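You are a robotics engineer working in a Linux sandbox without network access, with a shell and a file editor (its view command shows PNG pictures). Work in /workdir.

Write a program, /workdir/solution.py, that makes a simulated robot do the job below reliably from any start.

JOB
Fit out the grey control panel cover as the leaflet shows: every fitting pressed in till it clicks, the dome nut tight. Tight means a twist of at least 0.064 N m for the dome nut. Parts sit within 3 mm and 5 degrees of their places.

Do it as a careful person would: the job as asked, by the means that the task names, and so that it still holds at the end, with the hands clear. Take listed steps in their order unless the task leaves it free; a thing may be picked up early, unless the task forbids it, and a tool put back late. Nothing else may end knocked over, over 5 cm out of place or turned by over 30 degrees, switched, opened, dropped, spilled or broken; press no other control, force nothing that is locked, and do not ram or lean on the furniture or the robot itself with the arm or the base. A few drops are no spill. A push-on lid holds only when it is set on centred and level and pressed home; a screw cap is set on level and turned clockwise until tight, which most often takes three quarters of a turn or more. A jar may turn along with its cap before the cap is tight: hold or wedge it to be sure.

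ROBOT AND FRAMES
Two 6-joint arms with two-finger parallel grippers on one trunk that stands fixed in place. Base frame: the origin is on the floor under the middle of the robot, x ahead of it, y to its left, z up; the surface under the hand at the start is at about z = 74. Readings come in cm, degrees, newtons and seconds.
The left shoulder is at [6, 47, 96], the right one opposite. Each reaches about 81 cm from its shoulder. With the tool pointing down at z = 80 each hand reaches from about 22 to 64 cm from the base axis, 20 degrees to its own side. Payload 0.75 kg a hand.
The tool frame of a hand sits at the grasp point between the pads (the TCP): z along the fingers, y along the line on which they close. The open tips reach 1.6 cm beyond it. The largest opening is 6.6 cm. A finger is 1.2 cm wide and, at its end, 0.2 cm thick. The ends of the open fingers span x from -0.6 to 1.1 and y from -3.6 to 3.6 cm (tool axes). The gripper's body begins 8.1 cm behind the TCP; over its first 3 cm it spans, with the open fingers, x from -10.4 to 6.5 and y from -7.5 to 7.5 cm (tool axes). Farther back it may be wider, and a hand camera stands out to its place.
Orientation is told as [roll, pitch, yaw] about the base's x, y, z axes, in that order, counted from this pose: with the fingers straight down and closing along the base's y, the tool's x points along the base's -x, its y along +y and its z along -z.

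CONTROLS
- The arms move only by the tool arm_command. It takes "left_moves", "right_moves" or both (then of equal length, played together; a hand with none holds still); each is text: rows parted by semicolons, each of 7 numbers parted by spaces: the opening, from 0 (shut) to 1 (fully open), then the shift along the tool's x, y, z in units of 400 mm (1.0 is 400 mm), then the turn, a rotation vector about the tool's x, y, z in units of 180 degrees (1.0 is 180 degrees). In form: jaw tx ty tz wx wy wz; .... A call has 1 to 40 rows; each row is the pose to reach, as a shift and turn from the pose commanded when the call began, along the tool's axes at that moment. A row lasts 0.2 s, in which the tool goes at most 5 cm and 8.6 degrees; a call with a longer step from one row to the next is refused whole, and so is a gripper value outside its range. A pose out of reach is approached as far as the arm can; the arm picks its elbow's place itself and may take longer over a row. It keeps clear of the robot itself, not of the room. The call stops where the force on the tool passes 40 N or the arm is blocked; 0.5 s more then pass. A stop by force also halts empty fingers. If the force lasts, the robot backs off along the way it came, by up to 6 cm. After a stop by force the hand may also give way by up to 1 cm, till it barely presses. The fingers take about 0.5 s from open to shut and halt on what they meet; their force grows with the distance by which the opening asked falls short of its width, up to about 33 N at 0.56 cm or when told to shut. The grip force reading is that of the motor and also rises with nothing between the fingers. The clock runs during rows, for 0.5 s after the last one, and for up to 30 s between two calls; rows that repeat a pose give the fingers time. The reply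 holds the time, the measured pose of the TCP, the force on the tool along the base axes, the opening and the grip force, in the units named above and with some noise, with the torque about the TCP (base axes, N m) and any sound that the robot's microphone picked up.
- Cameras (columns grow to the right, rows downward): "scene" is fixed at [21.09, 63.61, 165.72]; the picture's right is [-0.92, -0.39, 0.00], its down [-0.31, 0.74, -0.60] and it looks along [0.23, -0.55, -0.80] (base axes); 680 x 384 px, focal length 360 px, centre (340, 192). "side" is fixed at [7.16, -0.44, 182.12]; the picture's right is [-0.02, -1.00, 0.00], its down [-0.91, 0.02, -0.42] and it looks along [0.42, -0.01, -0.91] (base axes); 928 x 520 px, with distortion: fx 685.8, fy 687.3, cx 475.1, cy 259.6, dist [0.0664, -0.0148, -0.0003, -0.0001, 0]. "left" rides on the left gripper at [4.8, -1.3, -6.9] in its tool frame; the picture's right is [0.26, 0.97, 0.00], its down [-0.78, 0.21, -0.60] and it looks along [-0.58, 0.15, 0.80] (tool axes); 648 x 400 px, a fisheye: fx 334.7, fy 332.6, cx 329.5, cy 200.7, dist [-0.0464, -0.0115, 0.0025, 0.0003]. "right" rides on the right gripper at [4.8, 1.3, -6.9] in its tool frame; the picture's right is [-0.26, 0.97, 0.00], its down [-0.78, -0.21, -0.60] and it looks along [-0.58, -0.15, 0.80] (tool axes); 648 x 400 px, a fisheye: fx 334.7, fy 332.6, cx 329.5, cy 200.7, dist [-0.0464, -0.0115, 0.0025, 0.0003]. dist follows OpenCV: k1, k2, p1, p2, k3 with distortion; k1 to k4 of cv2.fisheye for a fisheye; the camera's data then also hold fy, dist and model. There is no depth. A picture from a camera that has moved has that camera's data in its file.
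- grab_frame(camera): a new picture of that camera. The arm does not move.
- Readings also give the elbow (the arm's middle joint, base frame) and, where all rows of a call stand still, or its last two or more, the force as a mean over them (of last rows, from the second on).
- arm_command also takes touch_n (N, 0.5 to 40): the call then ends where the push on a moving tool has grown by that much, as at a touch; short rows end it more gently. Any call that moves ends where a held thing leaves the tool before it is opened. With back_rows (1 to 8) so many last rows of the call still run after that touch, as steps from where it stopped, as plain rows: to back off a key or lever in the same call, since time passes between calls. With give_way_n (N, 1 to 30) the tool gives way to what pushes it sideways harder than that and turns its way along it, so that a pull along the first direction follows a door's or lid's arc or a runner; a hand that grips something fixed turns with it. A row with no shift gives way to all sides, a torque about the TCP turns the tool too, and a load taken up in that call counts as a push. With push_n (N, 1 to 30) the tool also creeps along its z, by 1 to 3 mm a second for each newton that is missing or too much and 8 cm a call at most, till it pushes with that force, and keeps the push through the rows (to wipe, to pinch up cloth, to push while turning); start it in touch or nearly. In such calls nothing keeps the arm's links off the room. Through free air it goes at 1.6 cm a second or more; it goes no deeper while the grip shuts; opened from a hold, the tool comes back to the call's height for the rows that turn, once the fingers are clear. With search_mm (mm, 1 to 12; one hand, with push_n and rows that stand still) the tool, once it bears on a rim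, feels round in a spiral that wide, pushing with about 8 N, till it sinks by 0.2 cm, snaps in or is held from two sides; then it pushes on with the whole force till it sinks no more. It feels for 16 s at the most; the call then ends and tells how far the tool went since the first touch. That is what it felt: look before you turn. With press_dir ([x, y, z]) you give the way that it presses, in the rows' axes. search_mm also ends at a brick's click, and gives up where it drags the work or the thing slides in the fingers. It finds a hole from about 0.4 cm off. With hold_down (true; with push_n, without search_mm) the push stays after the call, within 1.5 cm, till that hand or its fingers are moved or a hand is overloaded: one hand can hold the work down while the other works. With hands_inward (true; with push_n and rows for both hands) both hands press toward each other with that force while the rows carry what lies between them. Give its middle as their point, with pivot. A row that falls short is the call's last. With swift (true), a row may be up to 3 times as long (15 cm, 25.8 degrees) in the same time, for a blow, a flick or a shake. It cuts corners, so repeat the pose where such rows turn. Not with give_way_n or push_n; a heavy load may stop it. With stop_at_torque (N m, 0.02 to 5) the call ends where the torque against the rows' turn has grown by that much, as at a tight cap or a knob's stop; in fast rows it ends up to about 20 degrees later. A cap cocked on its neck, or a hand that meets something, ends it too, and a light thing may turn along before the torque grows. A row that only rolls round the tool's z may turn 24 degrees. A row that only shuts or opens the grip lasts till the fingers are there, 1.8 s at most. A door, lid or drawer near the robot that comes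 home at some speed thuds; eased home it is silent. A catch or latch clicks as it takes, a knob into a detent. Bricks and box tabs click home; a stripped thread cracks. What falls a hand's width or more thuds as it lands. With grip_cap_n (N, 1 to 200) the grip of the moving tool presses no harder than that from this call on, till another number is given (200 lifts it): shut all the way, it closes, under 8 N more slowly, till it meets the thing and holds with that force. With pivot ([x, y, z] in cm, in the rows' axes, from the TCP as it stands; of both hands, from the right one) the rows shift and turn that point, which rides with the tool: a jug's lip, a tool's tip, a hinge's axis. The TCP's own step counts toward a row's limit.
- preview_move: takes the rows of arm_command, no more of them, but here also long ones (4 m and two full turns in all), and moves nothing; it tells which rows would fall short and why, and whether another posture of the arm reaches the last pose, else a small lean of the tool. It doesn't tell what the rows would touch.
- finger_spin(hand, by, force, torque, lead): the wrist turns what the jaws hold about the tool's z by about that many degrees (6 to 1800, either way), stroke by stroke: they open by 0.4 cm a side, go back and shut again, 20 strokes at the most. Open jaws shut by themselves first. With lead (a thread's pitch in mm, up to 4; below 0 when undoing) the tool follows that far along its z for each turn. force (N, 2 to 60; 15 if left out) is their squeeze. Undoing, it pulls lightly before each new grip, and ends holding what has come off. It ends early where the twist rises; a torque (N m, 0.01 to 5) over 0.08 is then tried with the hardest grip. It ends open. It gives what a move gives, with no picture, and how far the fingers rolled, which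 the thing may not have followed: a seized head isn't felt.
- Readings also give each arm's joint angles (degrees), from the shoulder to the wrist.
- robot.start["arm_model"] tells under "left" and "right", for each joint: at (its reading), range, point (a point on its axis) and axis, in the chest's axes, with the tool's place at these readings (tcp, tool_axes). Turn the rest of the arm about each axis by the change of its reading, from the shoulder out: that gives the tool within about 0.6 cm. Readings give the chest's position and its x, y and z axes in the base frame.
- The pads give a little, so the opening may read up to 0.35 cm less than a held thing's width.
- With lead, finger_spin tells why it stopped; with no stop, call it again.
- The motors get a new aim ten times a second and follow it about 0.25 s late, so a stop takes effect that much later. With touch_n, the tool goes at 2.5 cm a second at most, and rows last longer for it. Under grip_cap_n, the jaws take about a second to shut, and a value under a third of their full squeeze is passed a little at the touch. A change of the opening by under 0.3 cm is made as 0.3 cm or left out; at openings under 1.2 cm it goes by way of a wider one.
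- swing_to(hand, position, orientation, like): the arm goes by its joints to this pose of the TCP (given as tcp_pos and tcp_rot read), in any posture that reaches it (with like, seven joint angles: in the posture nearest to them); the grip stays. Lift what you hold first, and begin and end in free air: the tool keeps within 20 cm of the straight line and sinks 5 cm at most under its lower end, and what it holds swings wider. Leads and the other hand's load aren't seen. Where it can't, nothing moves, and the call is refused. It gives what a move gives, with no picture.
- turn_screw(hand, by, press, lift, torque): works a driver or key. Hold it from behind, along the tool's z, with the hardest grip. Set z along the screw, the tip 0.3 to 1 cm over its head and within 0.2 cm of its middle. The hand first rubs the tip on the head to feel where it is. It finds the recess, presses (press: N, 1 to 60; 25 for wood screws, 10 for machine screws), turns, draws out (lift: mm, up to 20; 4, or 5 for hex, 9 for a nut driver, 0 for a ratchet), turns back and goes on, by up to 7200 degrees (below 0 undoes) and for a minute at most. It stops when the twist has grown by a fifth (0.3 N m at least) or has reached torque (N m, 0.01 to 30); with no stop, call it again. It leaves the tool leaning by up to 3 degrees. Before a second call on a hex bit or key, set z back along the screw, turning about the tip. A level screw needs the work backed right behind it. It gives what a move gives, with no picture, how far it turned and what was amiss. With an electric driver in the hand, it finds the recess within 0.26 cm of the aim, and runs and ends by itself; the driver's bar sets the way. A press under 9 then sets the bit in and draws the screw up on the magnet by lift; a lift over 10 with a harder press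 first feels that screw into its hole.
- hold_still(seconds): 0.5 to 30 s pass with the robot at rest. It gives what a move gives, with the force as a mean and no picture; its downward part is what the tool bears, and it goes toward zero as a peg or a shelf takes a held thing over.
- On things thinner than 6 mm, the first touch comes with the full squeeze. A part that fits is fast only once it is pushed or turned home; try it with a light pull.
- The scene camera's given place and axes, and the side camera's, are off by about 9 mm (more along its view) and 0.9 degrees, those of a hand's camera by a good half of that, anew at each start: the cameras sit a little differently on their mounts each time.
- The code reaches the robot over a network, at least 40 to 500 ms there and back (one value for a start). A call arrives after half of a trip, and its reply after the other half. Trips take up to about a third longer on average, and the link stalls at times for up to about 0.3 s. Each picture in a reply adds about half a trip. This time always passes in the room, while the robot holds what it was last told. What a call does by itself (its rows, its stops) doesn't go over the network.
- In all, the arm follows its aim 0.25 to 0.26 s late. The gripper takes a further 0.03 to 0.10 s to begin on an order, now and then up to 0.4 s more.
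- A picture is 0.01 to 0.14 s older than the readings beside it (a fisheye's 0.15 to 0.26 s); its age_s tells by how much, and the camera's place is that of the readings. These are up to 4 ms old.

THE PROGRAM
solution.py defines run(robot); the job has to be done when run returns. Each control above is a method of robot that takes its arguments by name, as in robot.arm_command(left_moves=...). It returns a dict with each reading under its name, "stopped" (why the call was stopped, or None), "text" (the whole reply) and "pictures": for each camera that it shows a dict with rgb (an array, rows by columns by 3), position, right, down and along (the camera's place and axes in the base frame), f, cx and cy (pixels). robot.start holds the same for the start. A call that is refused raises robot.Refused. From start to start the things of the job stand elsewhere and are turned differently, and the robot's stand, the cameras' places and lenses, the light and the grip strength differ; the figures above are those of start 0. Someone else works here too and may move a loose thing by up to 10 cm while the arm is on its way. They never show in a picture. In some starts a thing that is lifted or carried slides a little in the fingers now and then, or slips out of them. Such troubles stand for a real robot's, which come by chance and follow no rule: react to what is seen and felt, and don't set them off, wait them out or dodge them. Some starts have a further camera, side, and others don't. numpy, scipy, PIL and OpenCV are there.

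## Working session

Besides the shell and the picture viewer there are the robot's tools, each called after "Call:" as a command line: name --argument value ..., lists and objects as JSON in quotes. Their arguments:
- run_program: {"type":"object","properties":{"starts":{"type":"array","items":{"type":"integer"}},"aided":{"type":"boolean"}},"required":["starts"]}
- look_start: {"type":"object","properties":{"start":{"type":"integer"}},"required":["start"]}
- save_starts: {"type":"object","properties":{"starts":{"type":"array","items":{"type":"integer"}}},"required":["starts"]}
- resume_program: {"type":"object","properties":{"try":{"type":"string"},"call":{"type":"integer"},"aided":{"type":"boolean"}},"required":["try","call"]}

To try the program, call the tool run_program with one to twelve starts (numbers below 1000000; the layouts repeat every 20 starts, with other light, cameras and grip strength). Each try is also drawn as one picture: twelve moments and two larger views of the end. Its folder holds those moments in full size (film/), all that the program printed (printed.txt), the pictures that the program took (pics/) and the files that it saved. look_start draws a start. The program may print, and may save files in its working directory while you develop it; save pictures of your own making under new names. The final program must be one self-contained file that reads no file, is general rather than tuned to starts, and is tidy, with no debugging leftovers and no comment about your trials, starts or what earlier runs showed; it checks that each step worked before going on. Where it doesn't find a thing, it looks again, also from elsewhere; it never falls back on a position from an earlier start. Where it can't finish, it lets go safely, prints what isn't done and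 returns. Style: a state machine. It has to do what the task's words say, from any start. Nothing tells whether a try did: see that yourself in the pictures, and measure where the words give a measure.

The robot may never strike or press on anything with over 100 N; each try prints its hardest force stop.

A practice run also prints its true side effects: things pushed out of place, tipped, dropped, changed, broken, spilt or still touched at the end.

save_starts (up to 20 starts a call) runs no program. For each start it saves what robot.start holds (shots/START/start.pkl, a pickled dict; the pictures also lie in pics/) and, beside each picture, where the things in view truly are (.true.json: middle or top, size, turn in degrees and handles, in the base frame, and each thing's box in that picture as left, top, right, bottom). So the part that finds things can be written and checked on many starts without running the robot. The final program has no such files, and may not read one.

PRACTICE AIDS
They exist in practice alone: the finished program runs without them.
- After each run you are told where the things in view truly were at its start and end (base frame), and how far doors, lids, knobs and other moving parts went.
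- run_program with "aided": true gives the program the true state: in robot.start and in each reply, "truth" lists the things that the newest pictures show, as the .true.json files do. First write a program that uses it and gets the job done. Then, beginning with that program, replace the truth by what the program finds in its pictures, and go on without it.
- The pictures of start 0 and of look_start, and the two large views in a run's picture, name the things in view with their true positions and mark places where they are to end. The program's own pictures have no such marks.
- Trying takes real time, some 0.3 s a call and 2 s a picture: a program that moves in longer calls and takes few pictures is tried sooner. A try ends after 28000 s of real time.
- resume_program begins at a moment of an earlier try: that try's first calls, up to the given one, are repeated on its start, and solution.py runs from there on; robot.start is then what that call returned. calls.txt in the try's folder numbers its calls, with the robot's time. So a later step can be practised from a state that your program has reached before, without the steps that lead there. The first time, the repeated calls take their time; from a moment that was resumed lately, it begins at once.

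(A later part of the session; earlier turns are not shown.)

View /workdir/v/a.png

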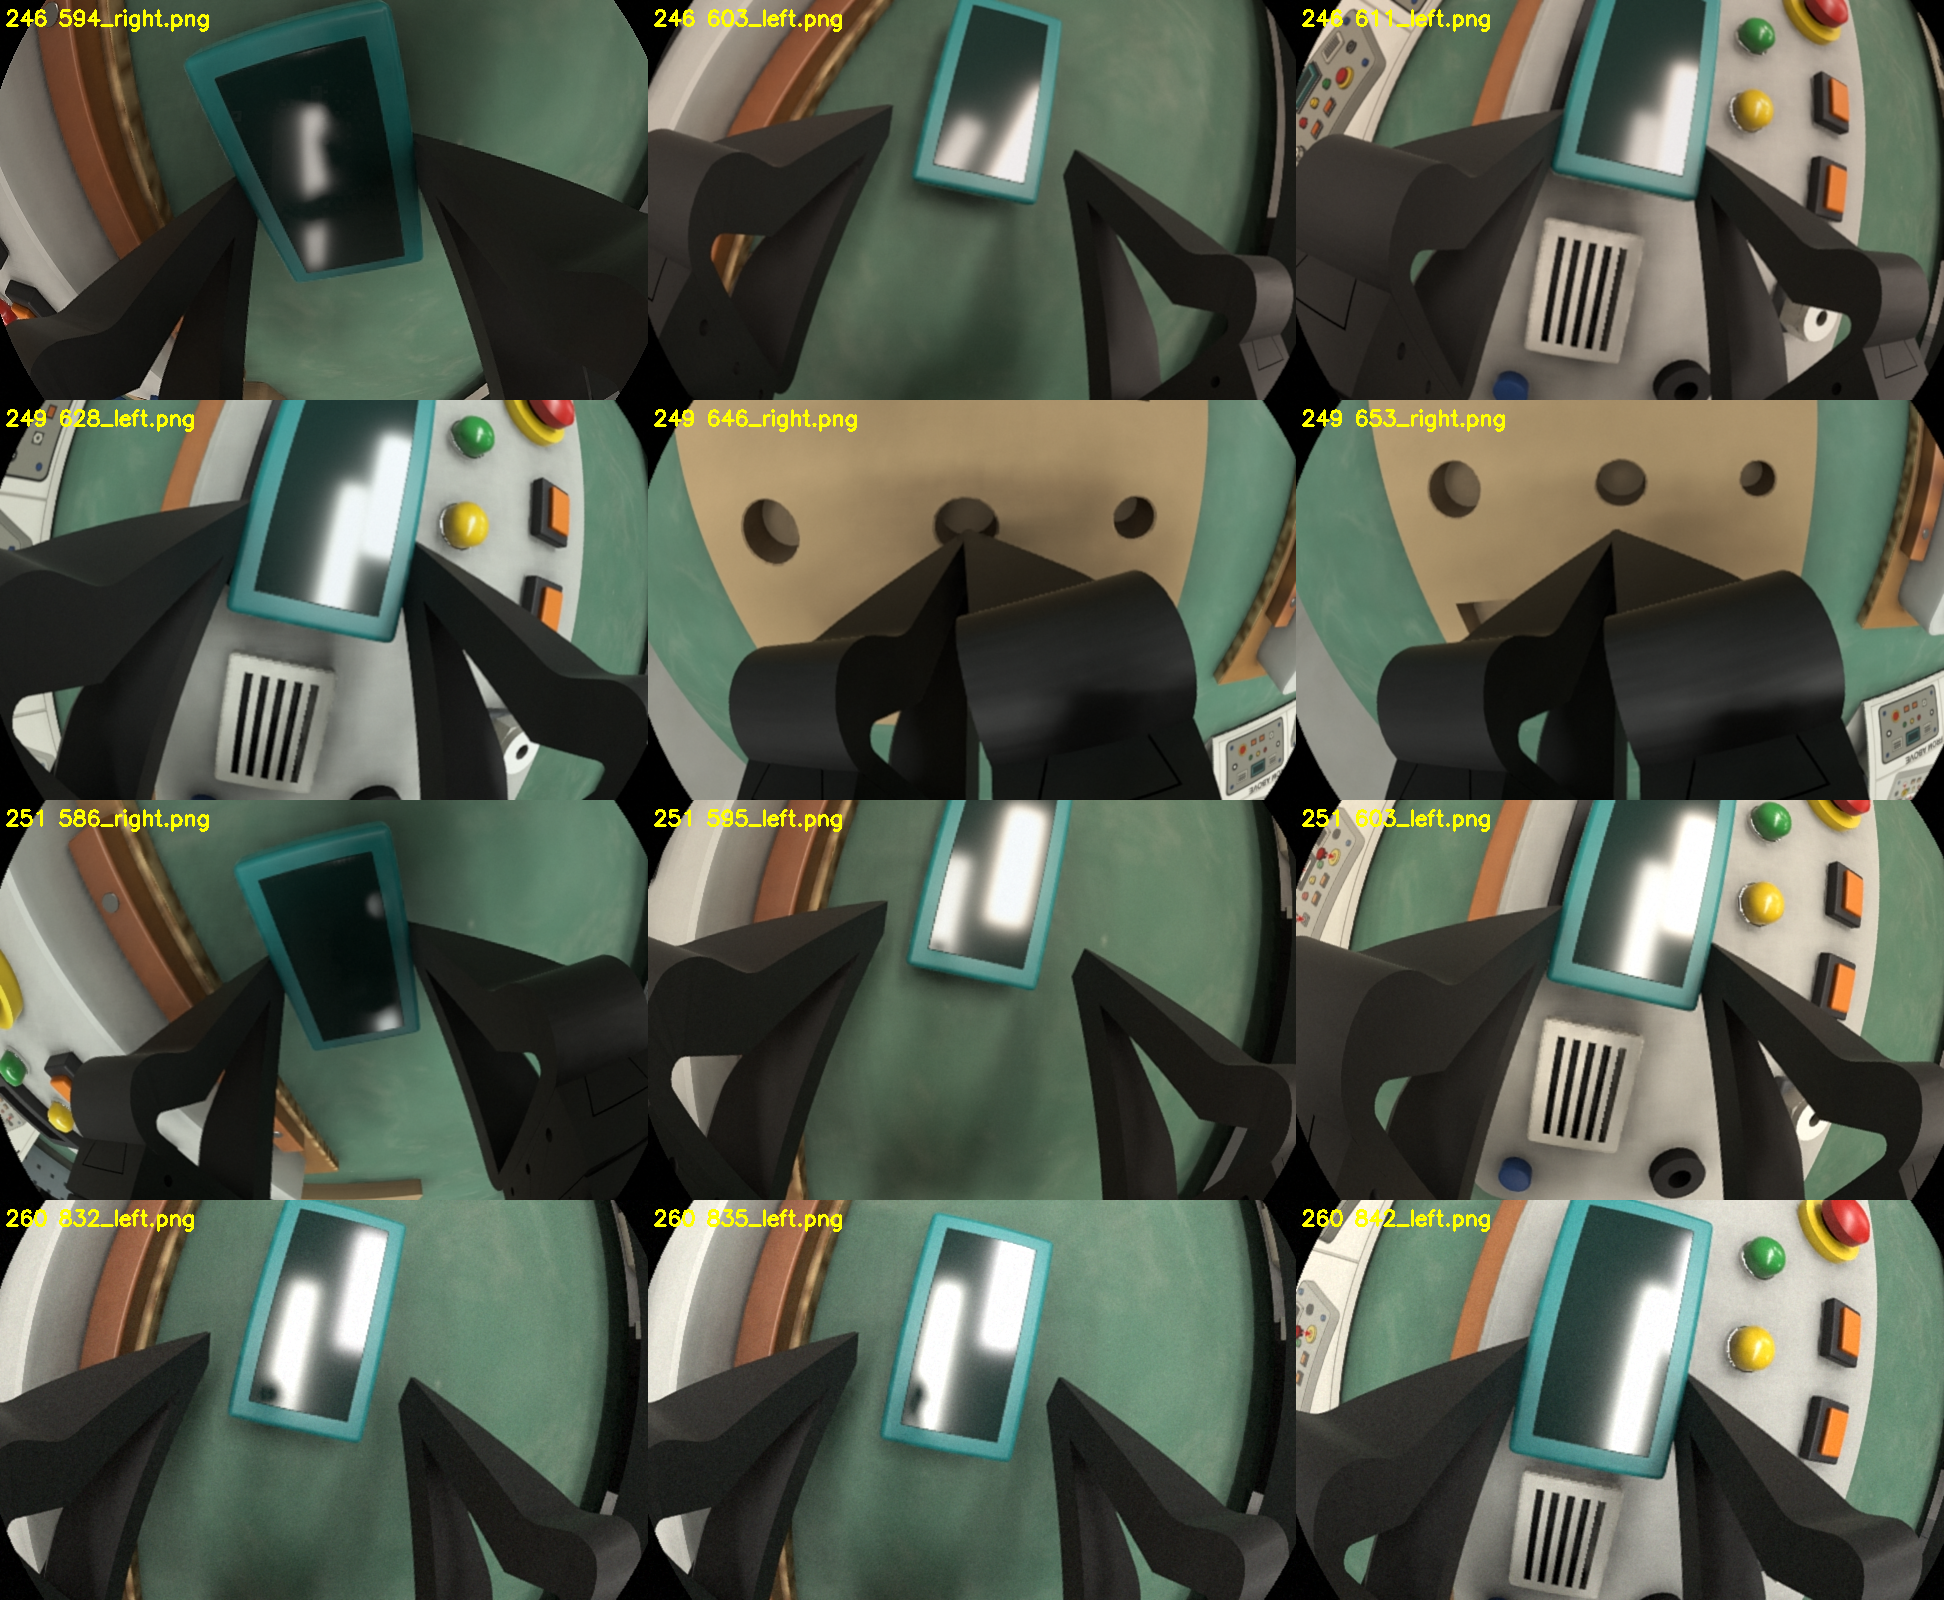

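```bash
cd /workdir && python3 - <<'E'
import glob,cv2,numpy as np,os
t=[]
for s in (246,249,251,260):
    im=cv2.imread('runs/045_start%d/film.png'%s); print(im.shape)
    h,w=im.shape[:2]
    t.append(im)
cv2.imwrite('v/b.png',t[3])
E
```

```text
(1000, 1280, 3)
(1000, 1280, 3)
(1000, 1280, 3)
(1000, 1280, 3)
```

View /workdir/v/b.png

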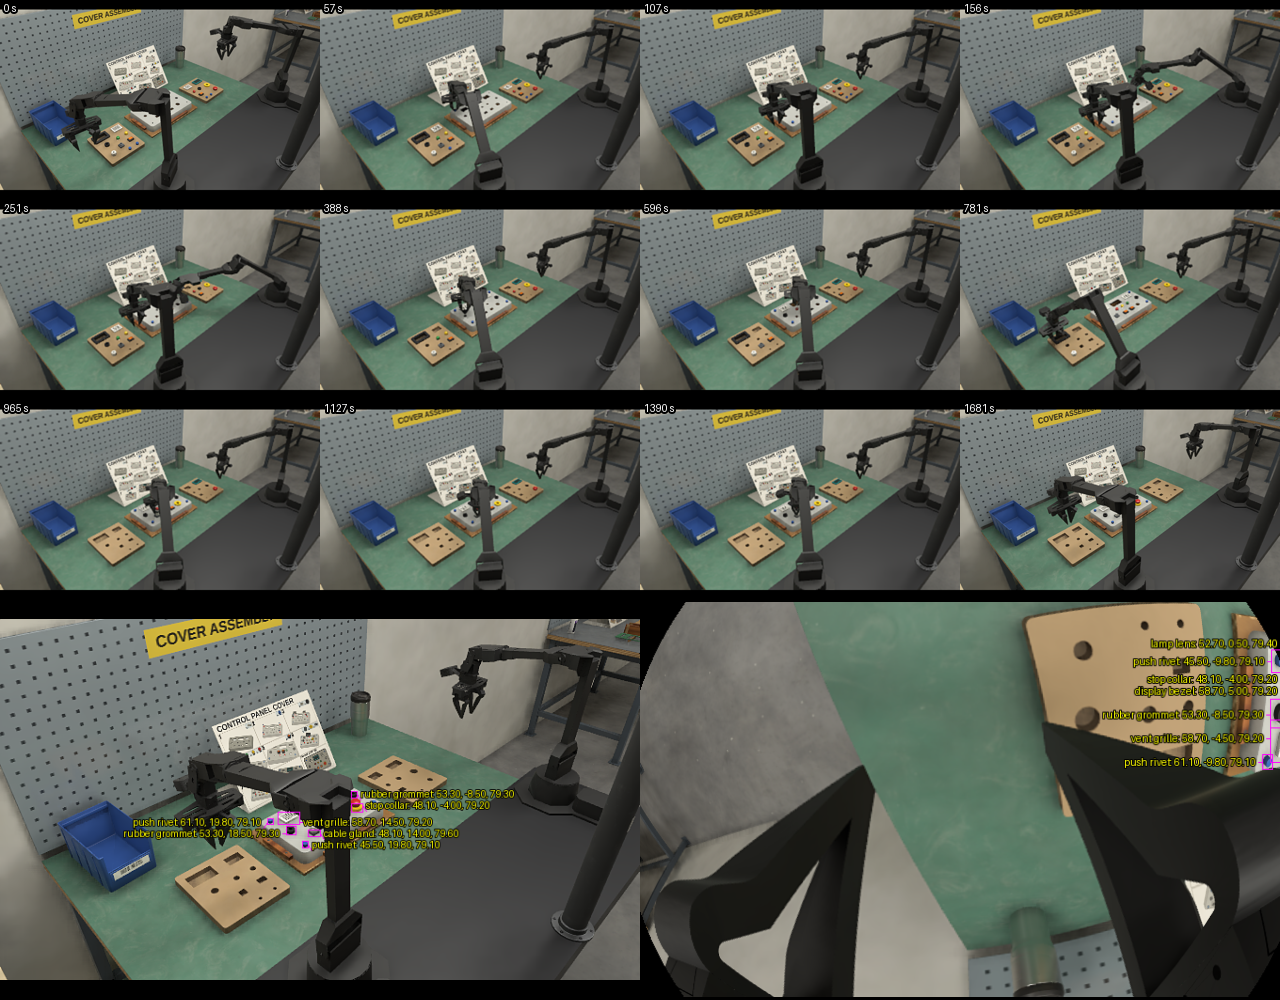

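```bash
cd /workdir && python3 - <<'E'
import glob,cv2,numpy as np,os
d='runs/045_start260'
ps=sorted(glob.glob(d+'/pics/*.png'),key=lambda p:int(os.path.basename(p).split('_')[0]))
print([os.path.basename(p) for p in ps[-24:]])
t=[]
for p in ps[-18:-6]:
    im=cv2.imread(p); im=cv2.resize(im,(648,400)); cv2.putText(im,os.path.basename(p),(5,25),0,0.7,(0,255,255),2); t.append(im)
cv2.imwrite('v/a.png',np.vstack([np.hstack(t[i:i+3]) for i in range(0,12,3)]))
E
tail -30 runs/045_start260/calls.txt | cut -c1-220
```

```text
['318_left.png', '331_right.png', '339_right.png', '348_left.png', '351_left.png', '357_left.png', '378_left.png', '384_left.png', '396_left.png', '404_left.png', '416_left.png', '427_left.png', '446_right.png', '453_right.png', '462_right.png', '466_left.png', '472_left.png', '798_right.png', '806_right.png', '818_right.png', '823_right.png', '832_left.png', '835_left.png', '842_left.png']
763 1601.2 s arm_command
764 1603.2 s arm_command
765 1609.3 s arm_command
766 1617.3 s arm_command
767 1618.5 s arm_command
768 1619.0 s grab_frame
769 1620.9 s arm_command
770 1622.1 s arm_command
771 1622.7 s grab_frame
772 1624.5 s arm_command
773 1626.1 s arm_command
774 1627.8 s arm_command
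775 1633.8 s arm_command
776 1635.0 s arm_command
777 1635.5 s grab_frame
778 1638.4 s arm_command
779 1642.2 s arm_command
780 1644.4 s arm_command
781 1645.8 s arm_command
782 1647.2 s arm_command
783 1649.2 s arm_command
784 1651.0 s arm_command
785 1660.0 s arm_command
786 1664.3 s arm_command
787 1666.7 s arm_command
788 1668.5 s arm_command
789 1670.1 s arm_command
790 1671.9 s arm_command
791 1677.7 s arm_command
792 1681.0 s arm_command
```

View /workdir/v/a.png

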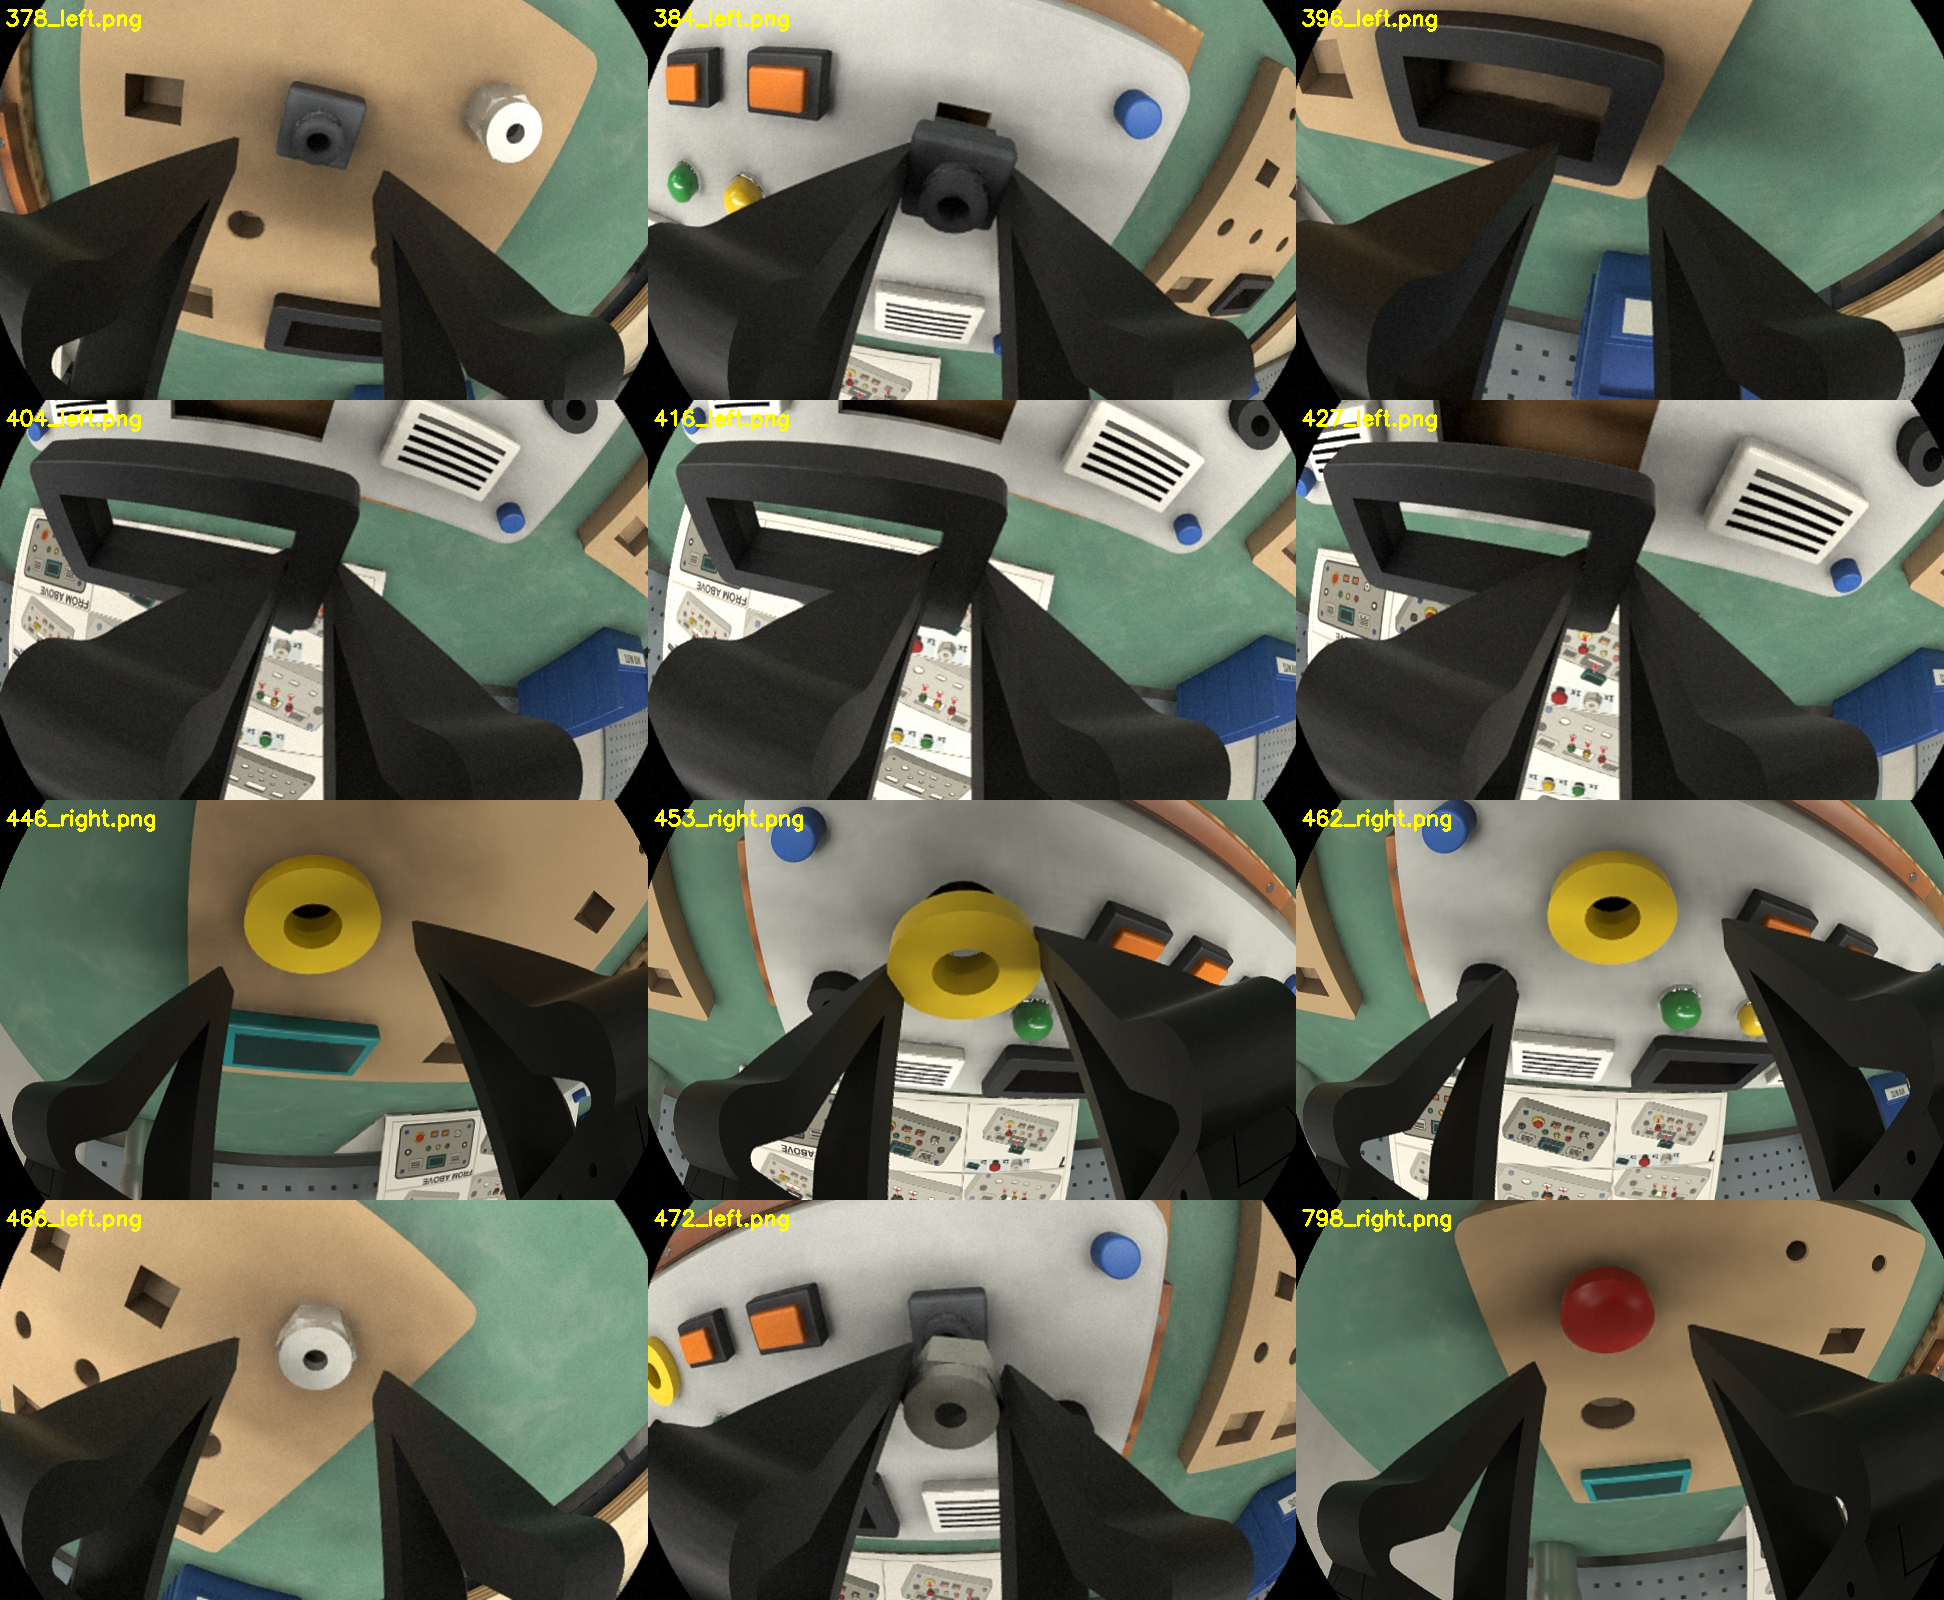

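```bash
cd /workdir && wc -l src/* && cat src/g_job.py | head -420
```

```text
   114 src/a_geom.py
   146 src/b_model.py
   374 src/c_vision.py
   207 src/d_arms.py
   193 src/e_kit.py
   285 src/f_bench.py
   636 src/g_job.py
  1955 total
# ----------------------------------------------------------------- the job

HANDLE = {"left": (-7.0, 4.0), "right": (-7.0, -4.5)}    # an empty pocket near a board's middle
VIEWPOINTS = {                               # for each arm, over its board and over the cover
    "left": {"left": ((46, 33), (52, 38), (38, 28)), "cover": ((42, 10), (38, 4), (44, 18))},
    "right": {"right": ((46, -23), (52, -30), (38, -25)), "cover": ((42, -8), (36, -4), (44, -14))},
}
LOOKOUTS = ((8, 0), (0, 0), (6, 10), (6, -10), (18, 0), (-8, 0))         # toward the shoulder and aside from a loss
PRESSED_BY_FINGERTIPS = ("grommet", "bezel", "window")   # too soft or too stiff to press home in the grip
LIGHT_GRIP = {"grommet": 6, "nut": 11}       # N: the one squashes, the other must not lever on the gland
GAPS = (1.4, 0.7, -0.5)                      # room for the open fingers; with the last, they nudge a fitting aside
MOST_PECKS, MOST_SETBACKS = 36, 8
ROLL, ROLL_RANGE = np.eye(6)[5], 162.0       # the last joint, and how far it is turned either way
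NUT_RUN, NUT_PITCH = 1020.0, 0.15            # the nut runs freely for at least so many degrees; cm a turn
TIGHT = 0.18                                 # N m: the twist that is asked for, and the wrist's friction on top


def likeliest_hole(misses):
    """Where to try next, as an offset from the place where the hole was seen."""
    grid = np.mgrid[-0.6:0.601:0.025, -0.6:0.601:0.025]
    belief = (1 + (grid ** 2).sum(0) / 0.15 ** 2) ** -2
    for miss in misses:
        belief *= 1 - 0.9 * np.exp(-(((grid - miss[:, None, None]) ** 2).sum(0) / 0.1 ** 2) ** 2)
    return grid.reshape(2, -1)[:, cv2.GaussianBlur(belief, (0, 0), 3.0).argmax()]


def outward_from(side, point):
    """The level direction from a shoulder to a point."""
    direction = (point - SHOULDER[side]) * (1, 1, 0)
    return direction / np.linalg.norm(direction)


def facing_out(side, point, lean=0.0):
    """A hand's pose with its fingertips at a point and its camera looking away from the shoulder."""
    return leaning(math.degrees(math.atan2(*(SHOULDER[side] - point)[1::-1])), lean, point)


class Job:
    """The state machine. Each state is a method that returns the next state."""

    def __init__(self, robot):
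        self.robot, self.bench = robot, Bench(robot)
        self.arm = self.bench.arms["left"]
        self.part = self.plan = None         # the fitting in work, and how it is to be moved
        self.source = self.seat = None       # its pose before and after the move
        self.relay = None                    # where it is to stand on the table first
        self.gap = GAPS[0]
        self.dragged = {}                    # how far boards have been drawn nearer
        self.pecks, self.misses, self.drift = 0, [], np.zeros(2)         # of the search for its hole
        self.turned = 0.0                    # how far the nut has been screwed on

    # Helpers.

    def use(self, side):
        """Takes up work with one arm, with the other out of its way."""
        self.arm = self.bench.arms[side]
        self.park("left" if side == "right" else "right")
        return self.arm

    def park(self, side):
        arm, outward = self.bench.arms[side], OUTWARD[side]
        if outward * arm.tip[1] < 22:
            arm.travel(leaning(180 - 15 * outward, 0, (40, 36 * outward, 90)))

    def find(self, carrier):
        """Seeks a board or the cover from one viewpoint after another."""
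        arm, bench = self.arm, self.bench
        for x, y in VIEWPOINTS[arm.side].get(carrier, ()):
            arm.travel(leaning(180, -5, (x, y, 101)))
            view = View(self.robot, arm)
            if arm.mount is None and not bench.calibrate(view):
                note("not calibrated")  # dev
                continue
            for held in bench.on("hand"):
                view.hide(held)
            pose = bench.measure(view, carrier) if carrier in bench.found else None
            if pose is None:
                pose = bench.search(view, carrier)
            sketch(view, carrier)  # dev
            note("find", carrier, "%.2f" % view.drawing.score, bench.survey.state[12:])  # dev
            if pose is not None:
                return True
        return False

    def look(self, carrier):
        """A view of a board or the cover, and its pose (None if it isn't made out)."""
        view = View(self.robot, self.arm)
        pose = self.bench.measure(view, carrier)
        sketch(view, carrier)  # dev
        note(carrier, "%.2f" % view.drawing.score, "surprise %.1f" % getattr(view, "surprise", -1))  # dev
        return view, pose

    def sight(self):
        """The pose of the fitting under the hand, or None if it isn't there."""
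        part = self.part
        if part.carrier == "table":
            view = View(self.robot, self.arm)
            pose, score = self.bench.loose(view, part, part.pose)
        else:
            view, base = self.look(part.carrier)
            if base is None:
                return None
            doubt = 0.3 if part.setbacks else 0.1
            pose, score = self.bench.refine(view, part, base, (doubt, doubt, 0.01, 0.1, 0.1, 5 * doubt * part.play))
        sketch(view, "part")  # dev
        note("part %.2f" % score, "off", to_twist(inverse(self.bench.where(part)) @ pose))  # dev
        return pose if score > 0.3 else None

    def overlook(self, pose, height, back, aside):
        """A view of a place from a height, so far toward the shoulder and aside; None if the arm can't get there."""
        arm, point = self.arm, np.r_[pose[:2, 3], height]
        outward = outward_from(arm.side, point)
        for more, lean in ((0, 0), (3, -12), (6, -24), (10, -30), (-4, 0)):
            hand = facing_out(arm.side, point - (back + more) * outward + aside * np.cross(outward, (0, 0, 1)), lean)
            if strain(arm.side, hand) < math.inf:
                arm.travel(hand)
                view = View(self.robot, arm)
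                for carrier in (arm.side, "cover"):
                    self.bench.measure(view, carrier)
                return view
        return None

    def pinpoint(self, pose):
        """Takes two closer looks at what may be the stray fitting, and notes how it lies where they meet."""
        bench, part, views, sightings = self.bench, self.part, [], []
        for aside in (4, -4):
            view = self.overlook(pose, CRUISE, 0, aside)
            pose = view and bench.spot(view, part, pose, 3.0)
            if view: view.drawing = getattr(view, "best", view.drawing); sketch(view, "near")  # dev
            if pose is None:
                return False
            views.append(view)
            sightings.append(pose)
        pose, score = bench.attitude(views, part, sightings)
        sketch(view, "attitude")  # dev
        note("RESULT stray", pose[:3, 3], "tilt %.0f score %.2f" % (tilt_of(pose), score), "moved", (pose - sightings[1])[:3, 3])  # dev
        part.sightings.append(pose[:2, 3])
        if score < 0.4:
            return False
        bench.put(part, "table", pose)
        board, pocket = part.home
        part.strayed = tilt_of(pose) > 6 or math.dist(pose[:3, 3], (bench.place(board) @ pocket)[:3, 3]) > 0.7
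        return True

    def holding(self):
        return 0.4 * self.plan.grasp.width < self.arm.opening < self.plan.grasp.width + 0.6

    def raised(self, height):
        """The hand's pose with the held fitting so high above its seat."""
        return shift(z=height) @ self.seat @ inverse(self.part.pose)

    def peeking(self):
        """A pose above the seat from which the camera sees the hole past the held fitting."""
        height = self.part.entry + 1.9
        hand = self.raised(height)
        aside = max(self.part.size.half) + 0.3 - height * math.tan(math.radians(30 - self.plan.grasp.lean))
        return shift(*(-np.clip(aside, 0.0, 1.5) * hand[:2, 0])) @ hand

    def free_spot(self):
        """Where on the table the held fitting is most easily stood."""
        spots = [level(RELAY[0], RELAY[1] + aside, TABLE + self.part.size.peg, yaw)
                 for aside in (0, -6, 6) for yaw in range(-90, 91, 15)]
        return min(spots, key=lambda spot: abs(yaw_of(spot)) / 10 + abs(spot[1, 3] - RELAY[1]) / 2
                   + strain(self.arm.side, spot @ self.plan.target @ inverse(self.part.pose)))

    def offset(self):
        """The twist from the seat to the held fitting, in the base's axes."""
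        at = shift(*self.seat[:3, 3])
        return to_twist(inverse(at) @ self.arm.pose @ self.part.pose @ inverse(self.seat) @ at)

    def snapped(self):
        return self.arm.sounds[-1:] == ["snap"]

    def popped(self):
        return self.arm.sounds[-1:] == ["pop"]

    def bear_down(self, most):
        """Pushes straight down, harder and harder, until a snap is heard."""
        arm, rest, force = self.arm, self.arm.aim, 0
        while not self.snapped() and force < most:
            harder = force + (6 if force else 12)
            forces = np.r_[np.linspace(force, harder, 4)[1:], harder]
            force = harder
            if arm.send([rest + arm.yielding((0, 0, -f)) for f in forces])["stopped"]:
                return
            note("force", force, arm.tip, arm.force)  # dev
        if force:
            arm.send([rest + arm.yielding((0, 0, -force / 2)), rest, rest])

    def let_go(self, clearance):
        """Stops pushing, opens the fingers by a clearance and draws them up."""
        arm = self.arm
        arm.lean(1.0)
        arm.grip(arm.opening + clearance)
        arm.move(shift(z=self.part.size.height + self.part.size.peg + 1.0) @ arm.pose)

    def slide_board(self, side, by):
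        """Draws a board along with the shut fingertips in an empty pocket."""
        arm = self.use(side)

        def hand(height):
            poses = [facing_out(side, apply(board, (*HANDLE[side], height)), lean) for lean in (0, -10, -20)]
            return next((pose for pose in poses if stretch(side, pose) < 56.5), poses[-1])

        arm.jaw = 0.0
        for _ in range(2):
            board = self.bench.place(side)
            arm.travel(hand(1.5))
            board = self.look(side)[1]
            if board is not None or not self.find(side):
                break
        if board is None:
            return False
        arm.move(hand(0.5), 0.5)
        arm.reach(hand(-0.65))
        note("hooked", arm.tip - apply(hand(-0.65), FINGERTIP), arm.force)  # dev
        before = arm.tip
        arm.reach(shift(*by) @ hand(-0.65), 0.4)
        note("drawn", arm.tip - before, "for", by, arm.force)  # dev
        arm.lean(0.0)
        moved = (arm.tip - before) * (1, 1, 0)
        arm.move(shift(z=5.0) @ arm.pose)
        self.bench.survey.locate(side, (*(board[:3, 3] + moved), yaw_of(board)), (0.7, 0.7, 0.05, 4.0))
        return self.look(side)[1] is not None or self.find(side)

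    def peck(self):
        """Sets the peg down lightly on the likeliest place of the hole, always from the
        same side so that the joints' friction acts alike. Returns how deep it went."""
        arm, peg, aside = self.arm, self.part.entry, likeliest_hole(self.misses)
        outward = outward_from(arm.side, self.seat[:3, 3])
        back = -0.35 * outward + 0.25 * np.cross(outward, (0, 0, 1))
        path = [shift(z=max(peg + 0.6 - self.offset()[2], 0.0)) @ arm.pose]
        for share, height in itertools.zip_longest((1, 1, 0.4), (0.9, 0.9, 0.7, 0.5, 0.35, 0.2, 0.05, -0.1, -0.25), fillvalue=0):
            path.append(shift(*(np.r_[aside - self.drift, 0] + share * back)) @ self.raised(peg + height))
        arm.follow([arm.joints_for(pose) for pose in path], push=4.0)
        landed = self.offset()
        note("peck", aside, "landed", landed, "depth %.2f" % (peg - landed[2]), "Fz %.0f" % arm.force[2])  # dev
        self.drift += 0.4 * np.clip(landed[:2] - aside, -0.2, 0.2)
        self.misses.append(landed[:2])
        self.pecks += 1
        return peg - landed[2]

    # States.

    def survey(self):
        """Finds both boards and the cover."""
        for side, carrier in (("right", "right"), ("right", "cover"), ("left", "cover"), ("left", "left")):
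            self.use(side)
            if not self.find(carrier) and carrier != "cover":
                return self.finish
        ready = "cover" in self.bench.found and all(arm.mount is not None for arm in self.bench.arms.values())
        return self.choose if ready else self.finish

    def choose(self):
        """Picks the next fitting in the leaflet's order, and the hand and grasp for it.
        The nut comes first in its step, as the gland may need pressing in again under it."""
        bench = self.bench
        waiting = [part for part in bench.parts if not part.done]
        if not waiting:
            return self.finish
        part = self.part = min(waiting, key=lambda p: (
            p.step, p.kind != "nut", p is not self.part, p.carrier != self.arm.side))
        if part.setbacks > MOST_SETBACKS:
            return self.give_up
        source, seat = bench.where(part), bench.place("cover") @ part.seat
        for self.gap in GAPS if part.strayed else GAPS[:1]:
            self.plan, self.relay = plan_route(part, bench.arms, source, seat, bench.room(part, self.gap))
            if self.plan.side is not None:
                break
        note("PLAN", part.kind, self.plan.side, "%.1f" % self.plan.cost, self.plan.grasp, "relay" if self.relay is not None else "", self.gap)  # dev
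        far = self.plan.side is None or (part.carrier not in self.dragged and stretch(
            self.plan.side, hand_on(source @ self.plan.source, self.plan.grasp)) > 58)
        if far and part.carrier in BOARDS and part.step > 4:
            return self.draw_nearer
        if self.plan.side is None:
            return self.seek if part.strayed else self.give_up
        self.use(self.plan.side)
        return self.approach

    def draw_nearer(self):
        """Brings a board's far pockets within easy reach."""
        side, place = self.part.carrier, self.bench.where(self.part)[:3, 3]
        distance = np.clip(math.dist(place[:2], SHOULDER[side][:2]) - 56.0, 2.0, 10.0)
        by = -distance * outward_from(side, apply(self.bench.place(side), (*HANDLE[side], 0)))
        if side in self.dragged:
            self.part.setbacks += 3
        self.dragged[side] = self.dragged.get(side, 0.0) + by
        return self.choose if self.slide_board(side, by) else self.give_up

    def approach(self):
        """Brings the open fingers down around the fitting, by sight."""
        part, arm, plan = self.part, self.arm, self.plan
        arm.jaw = min(plan.grasp.width + max(self.gap, 0.7), FULL_OPENING)
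        above = shift(z=part.size.height + 1.0)
        arm.travel(above @ hand_on(self.bench.where(part) @ plan.source, plan.grasp))
        for _ in range(3):
            self.source = self.sight()
            if self.source is None:
                return self.seek
            goal = hand_on(self.source @ plan.source, plan.grasp)
            miss = to_twist(inverse(shift(*arm.tip)) @ arm.pose @ inverse(above @ goal) @ shift(*arm.tip))
            note("miss", miss)  # dev
            if np.abs(miss[:3]).max() < 0.6 and np.abs(miss[3:]).max() < 2.5:
                break
            arm.move(above @ goal, 0.5)
        if np.hypot(*miss[:2]) > 0.25:
            arm.move(shift(z=-0.6) @ above @ goal)
        arm.settle(goal, 0.15, 0.13, 3)
        note("down", arm.tip - apply(goal, FINGERTIP))  # dev
        return self.grasp

    def seek(self):
        """Looks from higher up for a fitting that isn't where it was thought to be."""
        bench, part, arm = self.bench, self.part, self.arm
        carrier, last = part.carrier, arm.pose @ part.pose if part.carrier == "hand" else bench.where(part)
        note("RESULT seek", part.kind, carrier, last[:3, 3])  # dev
        print(f"The {part.kind} isn't {'in the hand' if carrier == 'hand' else 'where it was'}; looking for it.")
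        part.carrier, part.setbacks, arm.jaw = None, part.setbacks + 1, FULL_OPENING
        for back, aside in LOOKOUTS:
            view = self.overlook(last, 92.0, back, aside)
            if view is None:
                continue
            if carrier in BOARDS and bench.still_on(view, part, carrier):
                return self.choose
            pose = bench.spot(view, part, last, 25.0)
            view.drawing = getattr(view, "best", view.drawing); sketch(view, "far")  # dev
            if pose is not None and self.pinpoint(pose):
                return self.choose
        return self.give_up

    def grasp(self):
        part, arm, plan = self.part, self.arm, self.plan
        arm.grip(0, grip_cap_n=LIGHT_GRIP.get(part.kind, 200))
        note("opening", arm.opening, "for", plan.grasp.width)  # dev
        if not self.holding():
            self.let_go(1.4)
            return self.seek
        # The pads square the fitting up between them; along them it stays where it was.
        meant = hand_on(self.source @ plan.source, plan.grasp) @ shift(*FINGERTIP)
        slip = to_twist(inverse(arm.pose @ shift(*FINGERTIP)) @ meant)
        note("slip", slip)  # dev
        part.carrier = "hand"
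        part.pose = (shift(*FINGERTIP) @ from_twist(slip * (1, 0, 1, 0, 1, 0)) @ shift(*-FINGERTIP)
                     @ inverse(hand_on(np.eye(4), plan.grasp)))
        self.pecks, self.misses, self.drift = 0, [], np.zeros(2)
        return self.carry

    def carry(self):
        part, arm = self.part, self.arm
        place = self.bench.place("cover") @ part.seat if self.relay is None else self.relay
        self.seat = place @ self.plan.target
        lift = arm.line(arm.pose, shift(z=part.size.peg + 0.6) @ arm.pose, 0.5)
        arm.travel(self.peeking() if self.relay is None else self.raised(1.5), path=lift)
        if not self.holding():
            return self.seek
        return self.aim if self.relay is None else self.stand

    def stand(self):
        """Puts the fitting on the table, to be taken afresh."""
        part, arm = self.part, self.arm
        view = View(self.robot, arm)
        part.pose = self.bench.in_hand(view, part)
        sketch(view, "held")  # dev
        arm.move(self.raised(0.5))
        arm.reach(self.raised(-0.3), 0.15)
        note("stood", self.offset())  # dev
        if not self.holding():
            return self.seek
        self.bench.put(part, "table", shift(*self.offset()[:2]) @ self.relay)
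        part.setbacks += not upright(self.relay)
        self.let_go(1.4)
        return self.choose

    def aim(self):
        """Sees how the fitting lies in the hand and where its hole is."""
        bench, part, arm = self.bench, self.part, self.arm
        view = View(self.robot, arm)
        before, part.pose = part.pose, bench.in_hand(view, part)
        sketch(view, "held")  # dev
        view.hide(part)
        cover = bench.measure(view, "cover", focus=part.seat[:3, 3])
        sketch(view, "cover")  # dev
        note("cover %.2f" % view.drawing.score, "surprise %.1f" % getattr(view, "surprise", -1))  # dev
        if cover is None:
            part.setbacks += 1
            if part.setbacks > MOST_SETBACKS or not self.find("cover"):
                return self.give_up
            self.seat = bench.place("cover") @ part.seat @ self.plan.target
            arm.travel(shift(z=0.5 * part.setbacks) @ self.peeking())
            return self.aim
        seat, end = cover @ part.seat @ self.plan.target, (0, 0, -part.size.peg)
        change = apply(arm.pose @ part.pose, end) - apply(arm.pose @ before, end) - (seat - self.seat)[:3, 3]
        note("vs survey", to_twist(inverse(bench.place("cover") @ part.seat) @ cover @ part.seat), "change", change)  # dev
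        if self.misses and np.hypot(*change[:2]) < 0.12:
            part.pose = before               # nothing new: the misses so far still count
        else:
            self.seat, self.misses = seat, []
        if stretch(arm.side, self.raised(0.0)) > 60.1:
            return self.set_aside
        arm.sounds.clear()
        arm.move(self.raised(part.entry + 0.9), 0.5)
        return self.insert

    def insert(self):
        depth = self.peck()
        if not self.holding():
            return self.seek
        if self.part.kind == "nut" and depth > 0.15:
            return self.start_nut
        if self.snapped() or depth > 0.45 or (depth > 0.25 and self.arm.force[2] < 7):
            return self.press
        return self.insert if self.pecks % 6 else self.back_off

    def back_off(self):
        """Lifts a fitting that hasn't found its hole, for another look."""
        self.arm.move(shift(z=self.part.entry + 0.9 - self.offset()[2]) @ self.arm.pose, 0.4)
        self.arm.move(self.peeking(), 0.5)
        if not self.holding():
            return self.seek
        return self.aim if self.pecks < MOST_PECKS else self.set_aside
```

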